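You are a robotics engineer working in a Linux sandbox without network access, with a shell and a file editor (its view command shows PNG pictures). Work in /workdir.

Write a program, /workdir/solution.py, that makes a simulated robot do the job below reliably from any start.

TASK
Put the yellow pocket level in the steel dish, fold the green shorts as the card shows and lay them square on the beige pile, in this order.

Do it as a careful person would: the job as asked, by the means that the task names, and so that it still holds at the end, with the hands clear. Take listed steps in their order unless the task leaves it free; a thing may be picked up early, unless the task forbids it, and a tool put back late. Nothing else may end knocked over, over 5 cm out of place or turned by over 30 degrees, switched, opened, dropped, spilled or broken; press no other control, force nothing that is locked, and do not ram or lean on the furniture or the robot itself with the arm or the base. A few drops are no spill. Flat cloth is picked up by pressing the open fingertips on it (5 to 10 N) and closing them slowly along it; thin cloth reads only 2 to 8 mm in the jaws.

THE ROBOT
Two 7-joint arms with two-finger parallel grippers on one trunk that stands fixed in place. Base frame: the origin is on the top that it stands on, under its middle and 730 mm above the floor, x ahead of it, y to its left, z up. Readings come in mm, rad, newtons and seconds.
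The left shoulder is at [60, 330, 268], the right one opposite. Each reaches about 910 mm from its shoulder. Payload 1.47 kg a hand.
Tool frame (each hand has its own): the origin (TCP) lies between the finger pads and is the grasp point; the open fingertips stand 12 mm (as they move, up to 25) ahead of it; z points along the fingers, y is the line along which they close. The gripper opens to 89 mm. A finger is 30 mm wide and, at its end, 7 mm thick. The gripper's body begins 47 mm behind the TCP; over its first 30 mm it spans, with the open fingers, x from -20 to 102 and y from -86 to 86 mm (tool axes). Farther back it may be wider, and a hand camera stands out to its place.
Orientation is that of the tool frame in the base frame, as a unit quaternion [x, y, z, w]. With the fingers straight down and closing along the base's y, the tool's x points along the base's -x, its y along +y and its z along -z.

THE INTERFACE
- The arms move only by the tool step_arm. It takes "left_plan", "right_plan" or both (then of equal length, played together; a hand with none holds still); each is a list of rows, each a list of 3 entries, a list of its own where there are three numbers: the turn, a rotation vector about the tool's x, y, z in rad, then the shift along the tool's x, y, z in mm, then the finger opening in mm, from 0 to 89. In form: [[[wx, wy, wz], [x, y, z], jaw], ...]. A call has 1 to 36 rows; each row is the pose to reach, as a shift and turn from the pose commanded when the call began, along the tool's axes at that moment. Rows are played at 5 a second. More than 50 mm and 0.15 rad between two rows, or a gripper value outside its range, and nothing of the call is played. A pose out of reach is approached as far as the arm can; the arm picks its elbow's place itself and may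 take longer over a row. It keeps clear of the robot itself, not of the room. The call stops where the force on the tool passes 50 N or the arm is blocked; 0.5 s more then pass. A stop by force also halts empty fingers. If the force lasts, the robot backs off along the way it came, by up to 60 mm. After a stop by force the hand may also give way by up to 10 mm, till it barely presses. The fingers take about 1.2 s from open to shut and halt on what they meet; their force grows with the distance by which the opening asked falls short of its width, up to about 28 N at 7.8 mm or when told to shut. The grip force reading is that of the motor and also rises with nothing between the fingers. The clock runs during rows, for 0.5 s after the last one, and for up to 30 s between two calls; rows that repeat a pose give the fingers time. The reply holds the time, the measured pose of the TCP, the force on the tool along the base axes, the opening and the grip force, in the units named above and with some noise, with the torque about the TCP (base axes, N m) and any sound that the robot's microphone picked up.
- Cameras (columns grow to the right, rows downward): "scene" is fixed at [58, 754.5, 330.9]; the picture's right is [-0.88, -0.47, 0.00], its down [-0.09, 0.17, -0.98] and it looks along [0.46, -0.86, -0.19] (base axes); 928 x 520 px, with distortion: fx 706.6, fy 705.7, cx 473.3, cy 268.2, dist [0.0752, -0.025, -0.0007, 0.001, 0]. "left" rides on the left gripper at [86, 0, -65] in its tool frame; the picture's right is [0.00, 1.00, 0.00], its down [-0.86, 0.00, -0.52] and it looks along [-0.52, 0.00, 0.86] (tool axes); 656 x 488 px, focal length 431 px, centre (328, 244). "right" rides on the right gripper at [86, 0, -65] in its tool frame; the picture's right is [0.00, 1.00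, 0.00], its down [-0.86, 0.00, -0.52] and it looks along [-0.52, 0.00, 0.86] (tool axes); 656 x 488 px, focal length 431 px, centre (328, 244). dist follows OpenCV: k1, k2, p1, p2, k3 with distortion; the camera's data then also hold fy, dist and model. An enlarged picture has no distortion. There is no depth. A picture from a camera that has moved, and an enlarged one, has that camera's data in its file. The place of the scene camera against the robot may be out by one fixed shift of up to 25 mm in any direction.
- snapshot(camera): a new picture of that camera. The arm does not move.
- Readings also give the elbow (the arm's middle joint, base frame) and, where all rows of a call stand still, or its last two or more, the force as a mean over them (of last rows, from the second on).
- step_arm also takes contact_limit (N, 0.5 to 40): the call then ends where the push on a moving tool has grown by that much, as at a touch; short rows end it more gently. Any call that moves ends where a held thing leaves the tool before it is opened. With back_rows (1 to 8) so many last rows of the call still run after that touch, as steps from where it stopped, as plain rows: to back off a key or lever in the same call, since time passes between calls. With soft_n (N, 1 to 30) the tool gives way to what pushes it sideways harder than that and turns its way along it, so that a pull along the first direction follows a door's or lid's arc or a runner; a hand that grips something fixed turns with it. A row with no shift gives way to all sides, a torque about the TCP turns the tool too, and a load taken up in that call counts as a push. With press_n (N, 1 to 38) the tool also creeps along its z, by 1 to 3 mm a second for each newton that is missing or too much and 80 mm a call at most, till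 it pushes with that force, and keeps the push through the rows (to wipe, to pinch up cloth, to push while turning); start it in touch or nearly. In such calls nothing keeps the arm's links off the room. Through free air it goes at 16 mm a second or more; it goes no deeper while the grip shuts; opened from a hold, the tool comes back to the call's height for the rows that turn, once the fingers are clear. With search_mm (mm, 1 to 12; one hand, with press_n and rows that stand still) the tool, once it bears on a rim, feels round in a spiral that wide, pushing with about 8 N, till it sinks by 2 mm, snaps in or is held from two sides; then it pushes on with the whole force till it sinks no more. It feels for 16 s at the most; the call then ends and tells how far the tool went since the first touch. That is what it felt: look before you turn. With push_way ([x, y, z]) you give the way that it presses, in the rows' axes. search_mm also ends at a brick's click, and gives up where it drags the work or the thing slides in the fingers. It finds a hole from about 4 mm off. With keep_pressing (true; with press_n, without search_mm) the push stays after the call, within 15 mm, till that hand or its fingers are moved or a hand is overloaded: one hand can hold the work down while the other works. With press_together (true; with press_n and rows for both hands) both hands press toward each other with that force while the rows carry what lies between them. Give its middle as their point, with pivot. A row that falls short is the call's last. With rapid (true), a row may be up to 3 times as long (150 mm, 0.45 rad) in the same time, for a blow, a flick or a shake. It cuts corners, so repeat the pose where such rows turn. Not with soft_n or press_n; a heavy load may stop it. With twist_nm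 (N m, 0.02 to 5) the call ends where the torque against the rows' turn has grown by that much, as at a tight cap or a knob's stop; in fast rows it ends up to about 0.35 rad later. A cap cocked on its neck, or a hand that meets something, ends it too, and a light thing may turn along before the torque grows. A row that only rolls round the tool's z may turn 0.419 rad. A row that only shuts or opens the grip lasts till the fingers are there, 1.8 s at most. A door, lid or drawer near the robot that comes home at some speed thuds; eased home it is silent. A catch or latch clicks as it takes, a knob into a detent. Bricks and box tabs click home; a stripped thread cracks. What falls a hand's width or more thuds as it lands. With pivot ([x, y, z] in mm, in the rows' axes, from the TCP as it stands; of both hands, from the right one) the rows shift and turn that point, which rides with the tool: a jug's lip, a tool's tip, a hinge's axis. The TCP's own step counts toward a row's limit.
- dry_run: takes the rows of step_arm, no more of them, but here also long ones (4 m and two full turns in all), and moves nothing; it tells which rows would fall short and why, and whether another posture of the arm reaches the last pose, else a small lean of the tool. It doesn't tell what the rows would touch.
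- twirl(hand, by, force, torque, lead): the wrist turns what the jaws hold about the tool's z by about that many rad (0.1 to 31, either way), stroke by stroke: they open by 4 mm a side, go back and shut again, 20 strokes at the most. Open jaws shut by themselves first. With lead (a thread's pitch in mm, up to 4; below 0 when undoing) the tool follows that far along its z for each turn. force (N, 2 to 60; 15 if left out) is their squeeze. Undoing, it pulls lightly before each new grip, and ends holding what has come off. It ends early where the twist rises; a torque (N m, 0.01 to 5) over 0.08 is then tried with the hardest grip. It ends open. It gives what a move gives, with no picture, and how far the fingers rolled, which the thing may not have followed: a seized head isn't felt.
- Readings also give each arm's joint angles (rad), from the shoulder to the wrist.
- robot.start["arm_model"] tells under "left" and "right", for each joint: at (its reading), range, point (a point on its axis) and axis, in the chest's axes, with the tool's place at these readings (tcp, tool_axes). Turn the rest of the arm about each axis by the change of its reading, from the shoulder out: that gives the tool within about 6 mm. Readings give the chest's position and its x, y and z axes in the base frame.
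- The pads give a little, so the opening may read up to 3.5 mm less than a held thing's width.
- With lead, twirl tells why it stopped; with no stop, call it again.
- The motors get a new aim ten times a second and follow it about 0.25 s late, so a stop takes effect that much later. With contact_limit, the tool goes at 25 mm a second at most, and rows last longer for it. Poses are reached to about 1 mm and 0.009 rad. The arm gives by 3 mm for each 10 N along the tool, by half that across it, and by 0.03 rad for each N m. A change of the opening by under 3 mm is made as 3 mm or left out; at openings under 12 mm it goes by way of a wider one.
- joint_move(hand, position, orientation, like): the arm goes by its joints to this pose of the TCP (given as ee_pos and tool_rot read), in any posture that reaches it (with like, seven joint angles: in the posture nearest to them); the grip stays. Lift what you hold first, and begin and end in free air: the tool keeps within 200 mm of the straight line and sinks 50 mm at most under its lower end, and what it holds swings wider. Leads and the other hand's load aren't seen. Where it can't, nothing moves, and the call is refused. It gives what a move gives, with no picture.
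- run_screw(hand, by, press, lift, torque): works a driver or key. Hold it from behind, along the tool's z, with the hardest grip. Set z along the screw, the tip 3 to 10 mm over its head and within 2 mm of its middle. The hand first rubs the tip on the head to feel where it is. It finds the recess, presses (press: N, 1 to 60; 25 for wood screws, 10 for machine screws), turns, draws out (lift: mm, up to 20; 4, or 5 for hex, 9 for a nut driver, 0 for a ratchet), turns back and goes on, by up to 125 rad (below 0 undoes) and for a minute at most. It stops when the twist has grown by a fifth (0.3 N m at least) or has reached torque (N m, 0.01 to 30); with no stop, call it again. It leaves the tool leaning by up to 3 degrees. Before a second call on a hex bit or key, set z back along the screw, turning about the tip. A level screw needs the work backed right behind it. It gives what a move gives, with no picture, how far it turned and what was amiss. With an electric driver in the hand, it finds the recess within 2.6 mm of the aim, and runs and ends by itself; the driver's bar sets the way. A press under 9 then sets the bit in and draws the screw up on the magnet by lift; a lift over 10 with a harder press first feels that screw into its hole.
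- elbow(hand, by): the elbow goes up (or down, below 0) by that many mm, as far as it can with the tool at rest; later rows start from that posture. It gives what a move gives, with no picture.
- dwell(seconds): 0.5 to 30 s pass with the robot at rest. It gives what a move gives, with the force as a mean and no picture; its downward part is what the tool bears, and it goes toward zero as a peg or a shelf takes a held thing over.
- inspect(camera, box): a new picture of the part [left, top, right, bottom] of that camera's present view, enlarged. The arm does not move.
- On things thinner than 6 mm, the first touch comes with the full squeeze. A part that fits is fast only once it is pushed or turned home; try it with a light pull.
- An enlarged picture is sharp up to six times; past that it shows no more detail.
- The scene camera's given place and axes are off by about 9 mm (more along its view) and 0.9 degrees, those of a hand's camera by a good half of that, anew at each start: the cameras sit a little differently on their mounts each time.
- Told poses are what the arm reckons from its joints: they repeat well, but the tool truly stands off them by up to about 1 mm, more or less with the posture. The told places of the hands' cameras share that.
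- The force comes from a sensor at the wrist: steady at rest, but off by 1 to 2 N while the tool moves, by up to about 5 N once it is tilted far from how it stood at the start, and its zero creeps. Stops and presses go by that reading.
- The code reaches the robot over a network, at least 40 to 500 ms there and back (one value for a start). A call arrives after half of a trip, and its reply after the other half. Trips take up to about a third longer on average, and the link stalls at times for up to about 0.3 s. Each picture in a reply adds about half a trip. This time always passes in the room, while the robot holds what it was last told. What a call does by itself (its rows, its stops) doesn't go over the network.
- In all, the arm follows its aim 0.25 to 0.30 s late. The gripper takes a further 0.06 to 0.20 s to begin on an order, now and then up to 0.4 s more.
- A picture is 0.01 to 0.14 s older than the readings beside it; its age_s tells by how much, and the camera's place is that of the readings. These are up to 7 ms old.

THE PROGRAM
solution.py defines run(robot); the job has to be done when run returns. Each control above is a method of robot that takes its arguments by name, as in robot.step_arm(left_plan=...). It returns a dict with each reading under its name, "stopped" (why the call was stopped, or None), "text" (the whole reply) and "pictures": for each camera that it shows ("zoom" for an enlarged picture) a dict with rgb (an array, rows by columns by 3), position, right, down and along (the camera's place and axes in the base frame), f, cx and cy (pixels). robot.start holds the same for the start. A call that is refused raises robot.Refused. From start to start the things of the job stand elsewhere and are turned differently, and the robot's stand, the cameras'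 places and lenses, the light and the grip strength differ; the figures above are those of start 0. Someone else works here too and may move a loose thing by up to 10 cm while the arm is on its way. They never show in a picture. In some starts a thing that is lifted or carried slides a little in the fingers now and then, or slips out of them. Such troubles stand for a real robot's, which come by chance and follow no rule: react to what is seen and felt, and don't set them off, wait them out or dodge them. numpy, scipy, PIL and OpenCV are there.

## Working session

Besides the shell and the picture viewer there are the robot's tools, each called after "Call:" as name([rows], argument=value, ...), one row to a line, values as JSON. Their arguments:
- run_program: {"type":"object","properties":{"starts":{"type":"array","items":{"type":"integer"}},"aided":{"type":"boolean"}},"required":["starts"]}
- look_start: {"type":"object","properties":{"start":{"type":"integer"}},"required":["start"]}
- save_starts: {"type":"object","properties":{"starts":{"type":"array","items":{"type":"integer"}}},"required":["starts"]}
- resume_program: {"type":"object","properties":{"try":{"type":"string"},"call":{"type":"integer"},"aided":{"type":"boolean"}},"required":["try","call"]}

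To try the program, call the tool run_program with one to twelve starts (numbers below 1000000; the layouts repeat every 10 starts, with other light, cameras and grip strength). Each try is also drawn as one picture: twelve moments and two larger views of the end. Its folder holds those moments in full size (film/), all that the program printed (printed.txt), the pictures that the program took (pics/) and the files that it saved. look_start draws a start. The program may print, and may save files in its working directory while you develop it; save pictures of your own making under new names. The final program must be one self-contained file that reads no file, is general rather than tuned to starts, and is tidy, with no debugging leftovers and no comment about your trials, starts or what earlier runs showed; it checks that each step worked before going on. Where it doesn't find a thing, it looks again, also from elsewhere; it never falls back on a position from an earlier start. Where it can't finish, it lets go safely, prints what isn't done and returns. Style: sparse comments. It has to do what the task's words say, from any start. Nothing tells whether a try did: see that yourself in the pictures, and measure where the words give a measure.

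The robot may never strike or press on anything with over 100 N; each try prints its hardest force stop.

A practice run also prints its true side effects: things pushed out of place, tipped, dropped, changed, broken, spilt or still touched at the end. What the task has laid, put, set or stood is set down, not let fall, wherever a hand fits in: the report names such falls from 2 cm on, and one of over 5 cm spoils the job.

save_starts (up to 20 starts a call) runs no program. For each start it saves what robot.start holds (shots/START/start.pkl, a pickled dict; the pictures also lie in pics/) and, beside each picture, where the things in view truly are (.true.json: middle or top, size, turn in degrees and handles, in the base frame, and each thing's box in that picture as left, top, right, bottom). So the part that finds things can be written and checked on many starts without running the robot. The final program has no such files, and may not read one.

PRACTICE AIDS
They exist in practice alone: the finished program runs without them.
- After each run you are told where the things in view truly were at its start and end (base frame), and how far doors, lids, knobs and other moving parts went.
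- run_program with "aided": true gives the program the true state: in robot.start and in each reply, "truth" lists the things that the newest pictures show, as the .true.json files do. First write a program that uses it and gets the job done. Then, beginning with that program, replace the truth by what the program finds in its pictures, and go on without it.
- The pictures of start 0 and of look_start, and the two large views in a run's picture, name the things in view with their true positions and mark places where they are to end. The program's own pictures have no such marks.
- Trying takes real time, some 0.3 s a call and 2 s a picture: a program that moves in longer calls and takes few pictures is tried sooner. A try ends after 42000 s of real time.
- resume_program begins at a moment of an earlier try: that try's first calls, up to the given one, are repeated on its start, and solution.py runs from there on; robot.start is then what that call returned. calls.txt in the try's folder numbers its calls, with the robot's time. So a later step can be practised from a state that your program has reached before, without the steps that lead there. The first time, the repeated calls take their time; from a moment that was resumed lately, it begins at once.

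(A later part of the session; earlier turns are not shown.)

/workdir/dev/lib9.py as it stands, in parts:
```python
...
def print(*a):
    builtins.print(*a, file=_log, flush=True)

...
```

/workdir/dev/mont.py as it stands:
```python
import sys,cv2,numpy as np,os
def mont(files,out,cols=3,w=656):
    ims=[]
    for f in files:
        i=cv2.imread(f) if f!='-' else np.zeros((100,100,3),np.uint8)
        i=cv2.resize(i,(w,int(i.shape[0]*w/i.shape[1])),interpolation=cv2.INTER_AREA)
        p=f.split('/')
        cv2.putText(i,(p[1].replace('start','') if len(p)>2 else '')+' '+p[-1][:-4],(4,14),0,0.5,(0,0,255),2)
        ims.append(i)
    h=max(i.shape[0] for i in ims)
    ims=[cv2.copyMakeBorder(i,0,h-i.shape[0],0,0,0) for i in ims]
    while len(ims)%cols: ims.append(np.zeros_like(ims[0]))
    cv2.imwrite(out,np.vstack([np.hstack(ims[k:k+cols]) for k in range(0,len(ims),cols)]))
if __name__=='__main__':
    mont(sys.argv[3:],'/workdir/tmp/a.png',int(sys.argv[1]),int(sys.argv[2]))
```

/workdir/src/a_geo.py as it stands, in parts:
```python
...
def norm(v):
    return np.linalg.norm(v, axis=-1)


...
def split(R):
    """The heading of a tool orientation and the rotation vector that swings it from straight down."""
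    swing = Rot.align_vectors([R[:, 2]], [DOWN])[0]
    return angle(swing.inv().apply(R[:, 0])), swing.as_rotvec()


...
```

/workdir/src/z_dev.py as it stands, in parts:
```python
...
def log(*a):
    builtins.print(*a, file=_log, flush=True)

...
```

View /workdir/tmp/b.png

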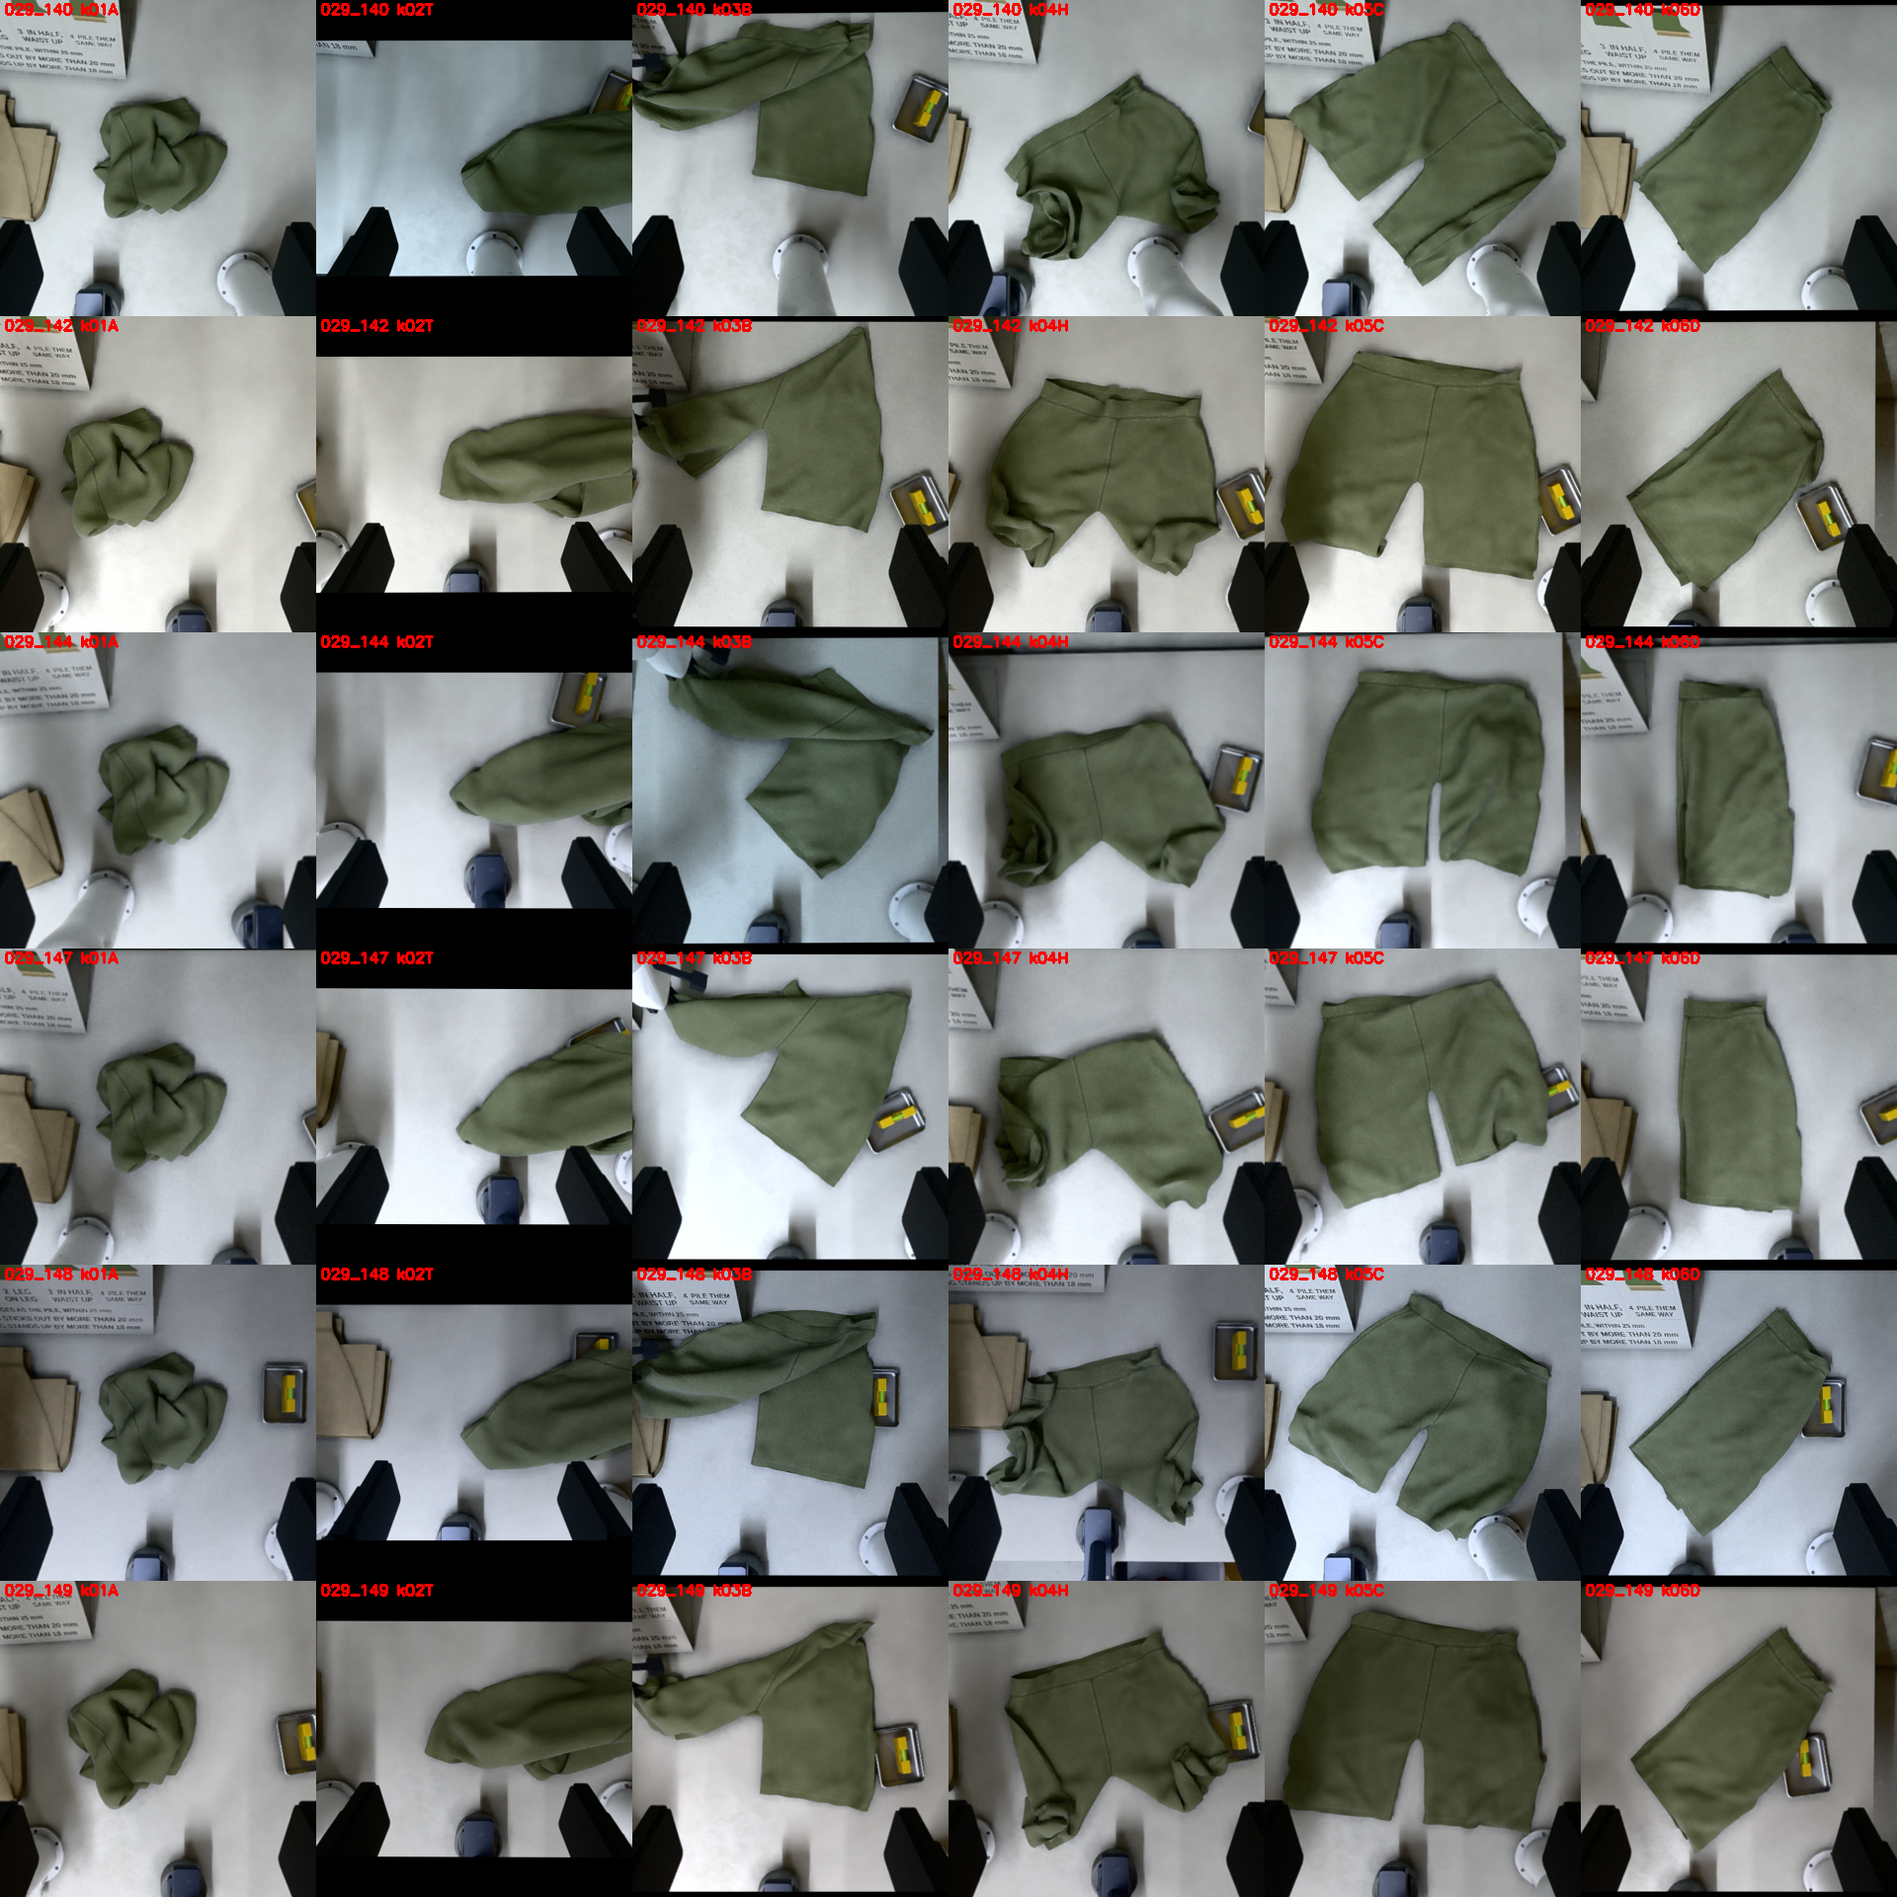

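View /workdir/tmp/a.png

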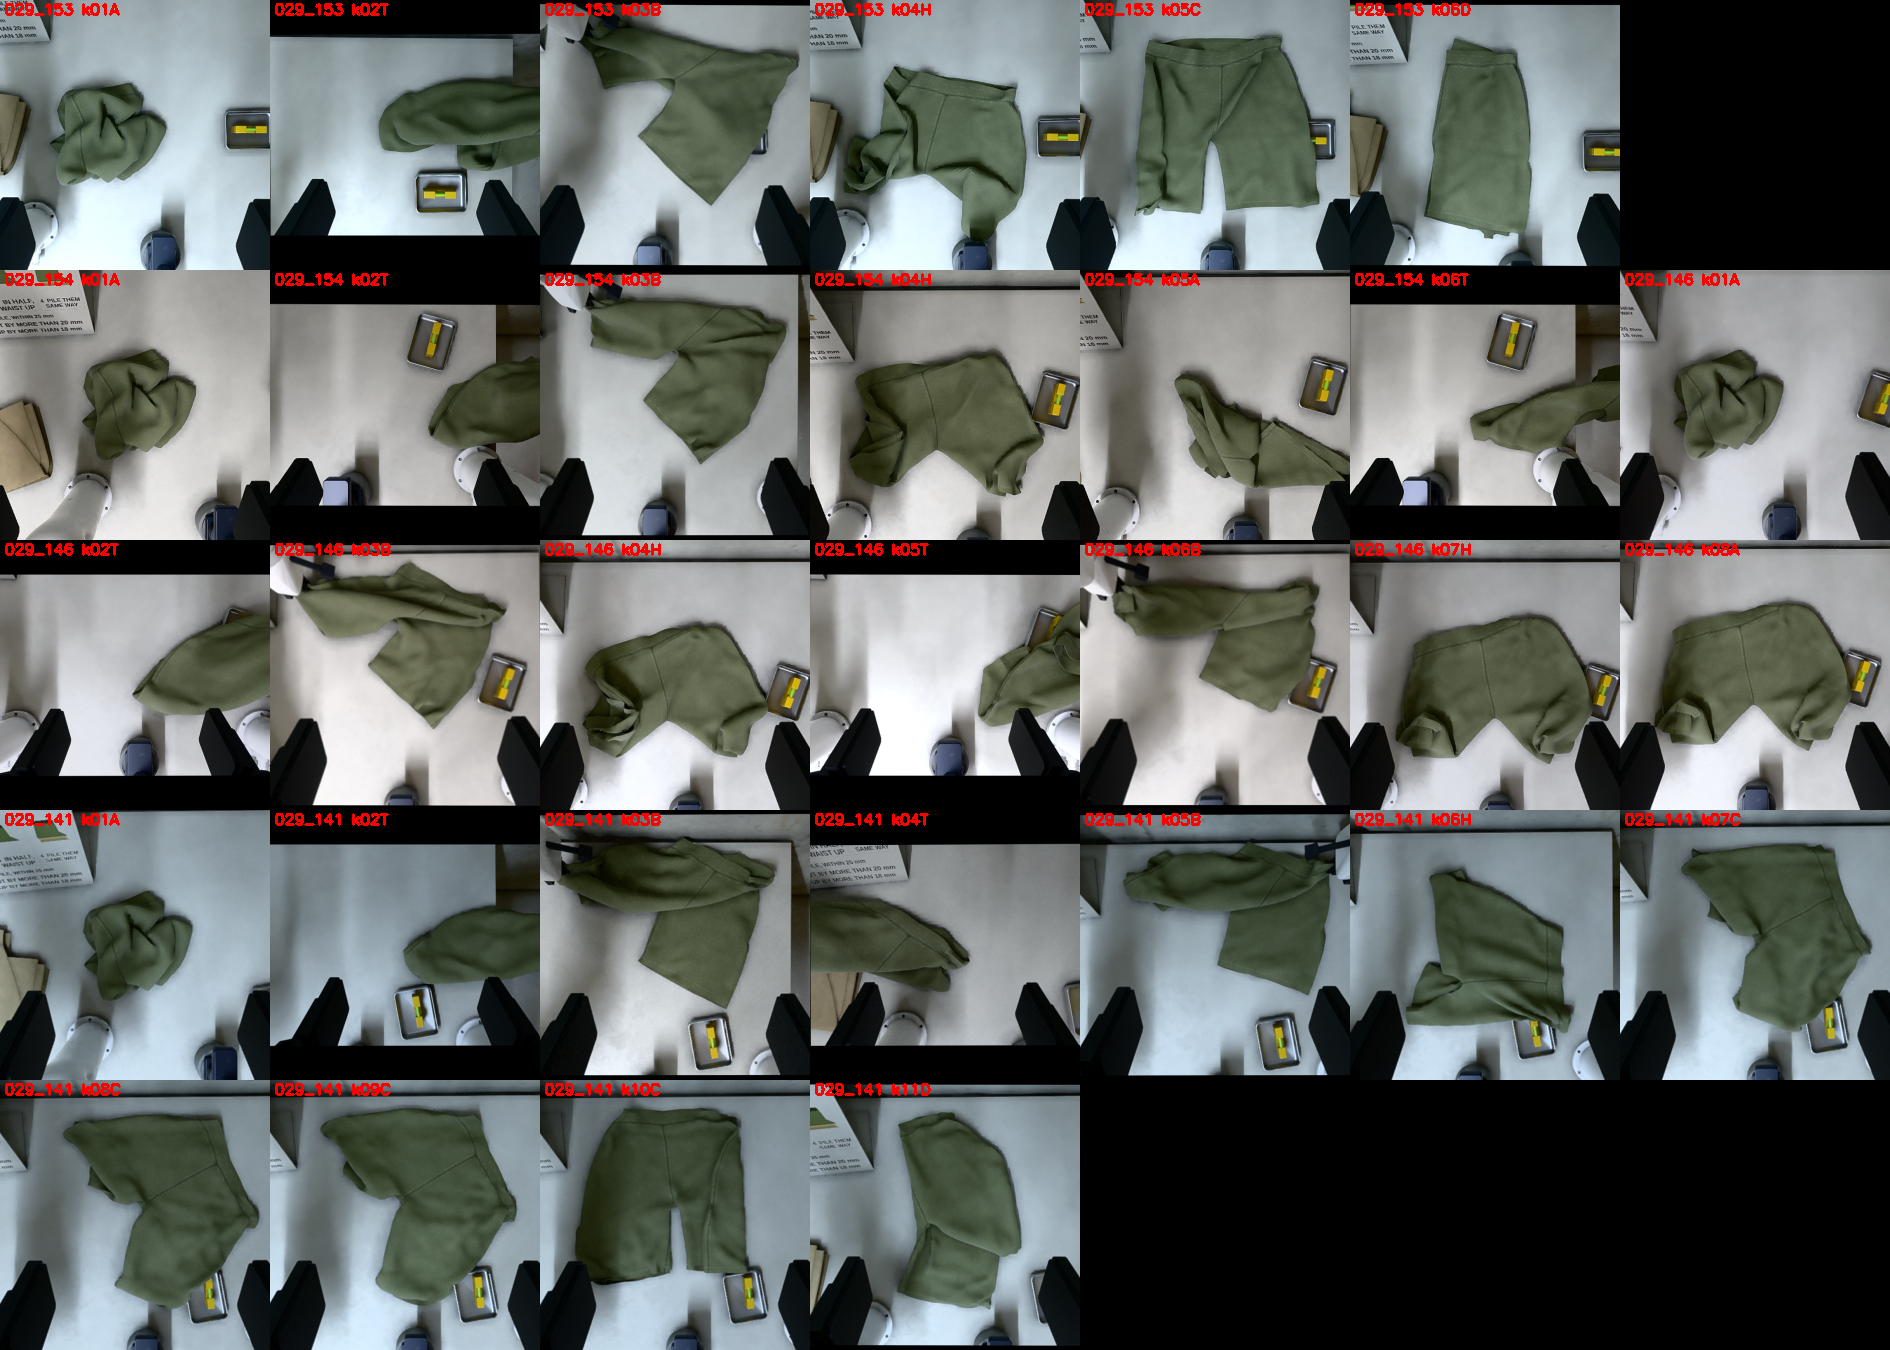

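```bash
cd /workdir; cat > tmp/s1.py <<'EOF'
import re,glob,numpy as np
num=r'-?\d+\.?\d*'
for f in sorted(glob.glob('runs/02[69]_start*/log.txt')):
    L=open(f).read().split('\n')
    out=f[5:17]
    for i,l in enumerate(L):
        if l.startswith('leg on leg'):
            w=re.search(r'length (\d+) width (\d+)',l).groups(); spans=re.findall(num,l.split('[')[-1])
            pl=next((x for x in L[i:] if x.strip().startswith('place')),None)
            fo=next((x for x in L[i:] if x.startswith('folded')),None)
            tz=None
            if pl and fo:
                j=L.index(fo); tz=re.search(r'top_z=(\d+)',''.join(L[j-3:j]))
                p=list(map(float,re.findall(num,pl)))[:3]; g=list(map(float,re.findall(num,fo)))
                box=re.search(r'box \[([^\]]*)\]',fo)
                c,s=np.cos(np.radians(p[2])),np.sin(np.radians(p[2])); d=np.array(g[:2])-p[:2]
                print(out,'len,w',w,'spans',spans[::2],'d=(%.0f,%.0f) dyaw %.1f'%(c*d[0]+s*d[1],-s*d[0]+c*d[1],g[2]-p[2]),'miss',g[3],'box',box and box.group(1),'top',tz and tz.group(1))
    # first T grip error
    for i,l in enumerate(L):
        if 'k03B' in l:
            t=[x for x in L[:i] if 'own_corners' in x][-1]; c=np.array(eval(re.search(r'own_corners=(\S+)',t).group(1)))
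            h=[x for x in L[:L.index(t)] if 'carried' in x][-1]; P=[np.array(eval(m)) for m in re.findall(r'[lr] (\[[^\]]*\])',h)]
            print('      grips from true corners',[int(np.linalg.norm(c-p,axis=1).min()) for p in P])
EOF
python3 tmp/s1.py; cat tmp/plan.py; cat tmp/ed.py
```

```text
      grips from true corners [23, 78]
      grips from true corners [37, 32]
026_start122 len,w ('491', '268') spans ['-192.3', '-242.2', '-267.9', '-279.'] d=(-7,3) dyaw -1.1 miss 5.6 box  -11.8 -301.7 top 46
      grips from true corners [37, 27]
026_start123 len,w ('484', '276') spans ['-184.4', '-246.8', '-275.7', '-296.3'] d=(-5,-5) dyaw -0.7 miss 5.3 box   -9.3 -304.  top 41
      grips from true corners [26, 28]
      grips from true corners [37, 27]
      grips from true corners [25, 13]
026_start126 len,w ('473', '287') spans ['-187.2', '-250.9', '-287.2', '-313.1'] d=(-11,-2) dyaw 0.9 miss 6.4 box  -15.6 -316.9 top 42
      grips from true corners [37, 26]
      grips from true corners [38, 25]
026_start128 len,w ('482', '257') spans ['-175.1', '-237.', '-257.3', '-269.3'] d=(-9,2) dyaw -1.2 miss 7.5 box   -9.3 -292.5 top 50
      grips from true corners [39, 29]
026_start129 len,w ('474', '290') spans ['-201.7', '-264.9', '-290.3', '-307.'] d=(-7,-2) dyaw -2.5 miss 7.3 box  -10.5 -314.3 top 45
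      grips from true corners [40, 30]
026_start131 len,w ('474', '283') spans ['-191.3', '-252.5', '-282.9', '-302.6'] d=(-16,-12) dyaw 2.4 miss 3.9 box  -10.1 -302.  top 51
      grips from true corners [35, 28]
      grips from true corners [40, 25]
029_start140 len,w ('473', '261') spans ['-184.8', '-239.6', '-260.7', '-276.9'] d=(-12,5) dyaw 2.7 miss 7.2 box -6.4  9.   6.4 -9.  top 48
      grips from true corners [77, 57]
029_start141 len,w ('527', '263') spans ['-168.3', '-256.4', '-262.7', '-248.8'] d=(-9,39) dyaw 3.4 miss 13.5 box  -5.7 -33.2   5.7  33.2 top 53
      grips from true corners [73, 45]
029_start142 len,w ('480', '254') spans ['-208.2', '-238.4', '-254.3', '-261.7'] d=(12,26) dyaw -2.8 miss 10.7 box -9.8  5.1  9.8 -5.1 top 50
      grips from true corners [29, 56]
      grips from true corners [100, 59]
029_start144 len,w ('483', '253') spans ['-193.3', '-240.3', '-253.3', '-262.2'] d=(5,19) dyaw -2.6 miss 9.4 box  -6.1  10.    6.1 -10.  top 44
      grips from true corners [96, 60]
      grips from true corners [81, 53]
      grips from true corners [72, 74]
029_start147 len,w ('470', '272') spans ['-188.9', '-245.1', '-271.5', '-287.1'] d=(7,29) dyaw 2.0 miss 9.3 box -9.4 -7.9  9.4  7.9 top 49
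      grips from true corners [98, 57]
029_start148 len,w ('479', '258') spans ['-194.3', '-240.1', '-258.2', '-272.8'] d=(-5,20) dyaw -3.2 miss 9.6 box   4.   10.7  -4.  -10.7 top 49
      grips from true corners [82, 44]
029_start149 len,w ('471', '266') spans ['-190.3', '-243.7', '-266.', '-273.7'] d=(-4,11) dyaw -1.2 miss 4.9 box -0.3  2.8  0.3 -2.8 top 42
      grips from true corners [26, 58]
029_start153 len,w ('499', '262') spans ['-188.1', '-239.1', '-262.', '-283.5'] d=(2,9) dyaw -2.2 miss 5.7 box -5.1  7.1  5.1 -7.1 top 41
      grips from true corners [13, 70]
      grips from true corners [84, 68]
exec(open('/workdir/tmp/p.py').read())
import pickle
V={}; log=print
exec(open('/workdir/src/d_arms.py').read()); exec(open('/workdir/src/e_site.py').read())
st=pickle.load(open('/workdir/shots/6/start.pkl','rb'))
chain={h:Chain(st,h) for h in HANDS}
import os
if os.path.exists('/workdir/tmp/sites.pkl'): sites=pickle.load(open('/workdir/tmp/sites.pkl','rb'))
else:
    sites=[]
    for k in range(10):
        vs=survey(k)[:3]
        pile=find_pile(vs[2]) or find_pile(vs[1]); card=find_card(vs[1:]); dish=find_dish(vs[0],(300,-330),330)
        sites.append([(f.origin,f.yaw) for f in (card,dish,pile)])
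    pickle.dump(sites,open('/workdir/tmp/sites.pkl','wb'))
S=4.1
def px(p): p=np.asarray(p,float); return np.stack([(800-p[...,1])/S,(740-p[...,0])/S],-1).round().astype(np.int32)
def boxp(f,size): return f.out(np.array([[1,1],[1,-1],[-1,-1],[-1,1]])*np.array(size[:2])/2)
def base(site,k):
    im=np.full((int(800/S),int(1500/S),3),255,np.uint8)
    cv2.fillPoly(im,[px(boxp(site.card,CARD))],(90,90,90)); cv2.fillPoly(im,[px(boxp(site.dish,DISH))],(150,150,150)); cv2.fillPoly(im,[px(site.pile.out(FOLDED))],(120,190,220))
    for c in ((0,0),(60,330),(60,-330)): cv2.circle(im,px(c).tolist(),int(62/S),(90,90,90),-1)
    cv2.rectangle(im,(0,0),im.shape[1::-1],(0,0,0),1); cv2.putText(im,'L%d'%k,(3,15),0,0.5,(0,0,255),1)
    return im
def draw(im,f,lay):
    cv2.polylines(im,[px(f.out(cv2.convexHull(np.float32(lay.cloth))[:,0]))],True,(0,150,0),1)
    for h,col in (('left',(255,0,0)),('right',(0,0,255))):
        P=[f.out(s[h][:2]) for s in lay.stations if h in s]
        if P: cv2.polylines(im,[px(np.array(P))],False,col,1); cv2.circle(im,px(P[-1]).tolist(),3,col,-1)
        if h in lay.then: cv2.circle(im,px(f.out(lay.then[h][:2])).tolist(),6,col,1)
    return im

src=open('/workdir/src/e_site.py').read().split('\n')
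over0=over
def why(site,lay,f):
    global over
    rec={}
    def over(v,l,s):
        r=over0(v,l,s); key=(sys._getframe(1).f_lineno,l,s); rec[key]=rec.get(key,0)+float(np.max(r)); return r
    site.cost(lay,f.origin[None],np.array([f.yaw])); over=over0
    print('      ',['%.0f %s (%s,%s)'%(v,src[k[0]-1].strip()[12:30],k[1],k[2]) for k,v in rec.items() if v>2.5])
rows=[]
for k in [int(a) for a in sys.argv[1]]:
    site=Site(chain,*[Frame(*f) for f in sites[k]]); row=[]; t0=time.time(); print('L',k)
    im=base(site,k)
    for lay in (trail_lay('left'),diagonal_lay('left')):
        f=site.place(lay)[1]; why(site,lay,f); draw(im,f,lay)
    row.append(im)
    f=site.place(hem_lay())[1]; why(site,hem_lay(),f); row.append(draw(base(site,k),f,hem_lay()))
    opts={h:[site.place(l(h)) for l in (waist_lay,centre_lay)] for h in HANDS}
    far=min(opts,key=lambda h:opts[h][0][0]+opts[h][1][0]); print('   far',far)
    for (c,f),l in zip(opts[far],(waist_lay,centre_lay)):
        why(site,l(far),f); row.append(draw(base(site,k),f,l(far)))
    f=site.landing(); why(site,half_lay(),f); im=draw(base(site,k),f,half_lay()); g,tr=site.drag(f)
    cv2.polylines(im,[px(np.array([t.out(g) for t in tr]))],False,(255,0,255),1)
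    for t in tr[4::4]: cv2.polylines(im,[px(t.out(FOLDED))],True,(200,200,0),1)
    row.append(im)
    rows.append(np.hstack(row)); print('   time %.1f'%(time.time()-t0))
cv2.imwrite('/workdir/tmp/a.png',np.vstack(rows))
def sub(f,a,b):
    f='/workdir/src/'+f.removesuffix('.py')+'.py'; s=open(f).read(); assert s.count(a)==1,(f,s.count(a),a); open(f,'w').write(s.replace(a,b))
def block(f,start,end,new):
    f='/workdir/src/'+f.removesuffix('.py')+'.py'; s=open(f).read(); assert s.count(start)==1,(f,start); i=s.index(start); j=s.index(end,i+1) if end else len(s); open(f,'w').write(s[:i]+new+s[j:])
```

```bash
cd /workdir; python3 dev/mont.py 7 272 $(for s in 120 121 122 123 124 125 126 127 128 129 131 132; do (ls runs/026_start$s/k*.png; echo -; echo -; echo -; echo -; echo -; echo -; echo -) | head -7; done | head -49); cp tmp/a.png tmp/b.png;  python3 dev/mont.py 7 272 $(for s in 127 128 129 131 132; do (ls runs/026_start$s/k*.png; echo -; echo -; echo -; echo -; echo -; echo -; echo -) | head -7; done); sed -n '/def untangle/,/def waist_grips/p;/def corner_grips/,/def closer_look/p' runs/026_start120/solution.py;  sed -n '/^def trail_lay/,/^def loose_lay/p' runs/026_start120/solution.py; grep -v "^   q\|touch\|dish score\|pile miss" runs/026_start122/log.txt | sed -n '/k01A/,/k04/p' | cut -c1-170
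```

```text
    def corner_grips(self, hand, corner):
        """Grips on a corner, the handiest first."""
        point, ahead, behind = corner
        if abs(ahead @ behind) < 0.6:
            grips = [Grip(point + 22 * edge + 18 * side * perp(edge), angle(edge), 54) for edge, side in ((ahead, 1), (behind, -1))]
        else:
            inward = unit(perp(ahead) - perp(behind) + ahead + behind)
            grips = [Grip(point + 27 * inward, angle(inward) + flip, 46) for flip in (0, 180)]
        return sorted(grips, key=lambda grip: abs(self.arms.chain[hand].spin(grip.point, grip.heading)))

    def closer_look(self, hand, corner):
    def untangle(self, outline):
        """Hanging by one corner brings out the next: from the waist to one hem, then to the other, and back to the waist."""
        site = self.site
        corners = [outermost(outline, direction) for direction in (0, 40, -40, 90, -90, 180)]
        corner = next((c for c in corners if site.clear(c.point)), corners[0])
        hand = "left" if corner.point[1] > -230 else "right"
        self.take_corner(hand, corner)
        for _ in range(3):
            other, side = OTHER[hand], SIDE[hand]
            frame = self.room_for(trail_lay(hand))
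            self.carry(frame, trail_lay(hand).stations)
            ghost(self, "T", frame, side)  #dev
            outline = self.outline_below(frame.out([0, -side * 70]), other, 480)
            keep(self, "T", outline)  #dev
            self.take_corner(other, outermost(outline, frame.yaw - side * 90))
            frame = self.hang_and_lay(lambda span: diagonal_lay(hand, span), min(self.spacing(), 480), 480, 40)
            self.release([hand])
            ghost(self, "B", frame, side)  #dev
            outline = self.outline_below(frame.out([-190, side * 40]), hand, 620)
            keep(self, "B", outline)  #dev
            if find_waist(outline, frame.yaw + 180):
                self.release([other])
                return middle(outline)
            corner = outermost(outline, frame.yaw + 180 - side * 30)
            x, y = frame.into(corner.point)
            if x < -160 and side * y > -40 and site.clear(corner.point):
                self.take_corner(hand, corner)
                frame = self.hang_and_lay(hem_lay, min(self.spacing(), 480), 480, 40)
                self.release(HANDS)
                ghost(self, "H", frame)  #dev
                return frame.out([230, 0])
            hand = other
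        raise Trouble("no hem corner came free")

    def waist_grips(self, corners):
def trail_lay(hand):
    s = SIDE[hand]
    stations = [{hand: (0, -s * 130, 650, -s * 90)}, {hand: (0, s * 330, 300, -s * 90)}]
    return Lay(stations, [(-60, -s * 150), (60, -s * 150), (110, s * 150), (-110, s * 150)],
               {**stations[-1], OTHER[hand]: (0, -s * 110, 30, s * 90)})


def diagonal_lay(hand, span=480):
    s = SIDE[hand]
    stations = [both(-295, span, 520), both(-385, min(span, 450), 500), both(-55, span, 260), both(0, span, 75)]
    return Lay(stations, [(20, s * 260), (-370, s * 190), (-260, -s * 30), (-120, -s * 240), (20, -s * 260)],
               {**stations[-1], hand: (-300, s * 150, 30, 0)})


def hem_lay(span=480):
    stations = [both(260, span, 540), both(450, span, 505), both(330, span, 435), both(150, min(span, 400), 240), both(80, min(span, 350), 90)]
    return Lay(stations, [(470, 190), (250, 240), (60, 200), (60, -200), (250, -240), (470, -190)], both(425, 310, 30))


def waist_lay(span=315):
    stations = [both(-250, span, 560), both(-460, span, 505), both(-445, span, 478), both(0, span, 34)]
    return Lay(stations, [(30, 178), (-200, 240), (-410, 245), (-435, 0), (-410, -245), (-200, -240), (30, -178)],
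               {"left": (-395, 0, 30, 0), "right": (-8, 0, 30, 180)})


def loose_lay(hands):
== k01A t=67.5 real=198 area 59492
      T green work s centre=[338,153,27] own_corners=[[308,180,1],[273,79,1],[465,99,2],[381,219,1]] top_z=97 lies_open=0.24
   corner left [496.3  99. ] -> [494.9  94.1] 111
   pinched t=80.7 real=511 | l [469, 93, 30] g4.0 F[-0.5, 1.1, 7.7]
   place [290. 180.] -8 cost 0.2
   carried t=90.9 real=935 | l [335, 507, 296] g3.6 F[0.0, -0.3, -1.1]
== k02T t=94.2 real=1055 area 79394
      T green work s centre=[291,367,75] own_corners=[[265,120,1],[353,236,5],[336,509,260],[346,431,34]] top_z=292 lies_open=0.33
   corner right [278.5  92.8] -> [275.   89.7] 112
   pinched t=111.5 real=1647 | l [335, 507, 296] g3.6 F[0.0, -0.3, -0.9] | r [276, 122, 27] g4.4 F[-1.0, 1.4, 7.9]
   place [ 545. -120.] 8 cost 0.0
   carried t=116.4 real=1815 | l [218, 74, 515] g3.6 F[0.3, -1.3, -1.5] | r [284, -395, 519] g4.0 F[0.0, 1.2, -1.1]
      T green work s centre=[248,-150,382] own_corners=[[288,-399,492],[340,-269,352],[218,77,478],[241,-74,229]] top_z=519 lies_open=0.25
   carried t=118.4 real=1870 | l [130, 50, 496] g3.6 F[0.3, -1.1, -1.2] | r [192, -395, 498] g4.0 F[0.3, 0.9, -1.0]
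   carried t=122.5 real=2005 | l [510, 116, 70] g3.6 F[-0.1, -0.2, 0.0] | r [577, -359, 74] g4.0 F[0.2, -0.1, 0.3]
== k03B t=129.3 real=2223 area 95425
      T green work s centre=[497,-115,17] own_corners=[[581,-363,49],[588,-234,2],[476,150,2],[497,-34,2]] top_z=76 lies_open=0.38
   place [260. -90.] 0 cost 0.3
   ?? right hand would fall short: row 5, 6, 7, 8, 9, 10 (row 5: the arm would meet the other arm; short by 88.0 mm and 0.017 rad; another posture of the arm reaches the 
   place [230. -60.] 0 cost 0.4
   ?? right hand would fall short: row 5, 6, 7, 8, 9, 10, 11 (row 5: the arm would meet the other arm; short by 123.0 mm and 0.017 rad; another posture of the arm reaches
   place [305. -90.] 0 cost 0.4
   ?? right hand would fall short: row 5, 6, 7, 8, 9, 10, 11 (row 5: the arm would meet the other arm; short by 40.0 mm and 0.0 rad; another posture of the arm reaches th
   place [260. -90.] 16 cost 0.4
   ?? right hand would fall short: row 5, 6, 7, 8, 9, 10 (row 5: the arm would meet the other arm; short by 104.0 mm and 0.017 rad; another posture of the arm reaches the
   place [ 440. -225.] 8 cost 0.4
   carried t=138.3 real=2443 | r [484, -552, 301] g4.0 F[0.2, 0.5, -0.9]
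== k04T t=139.9 real=2480 area 107369
```

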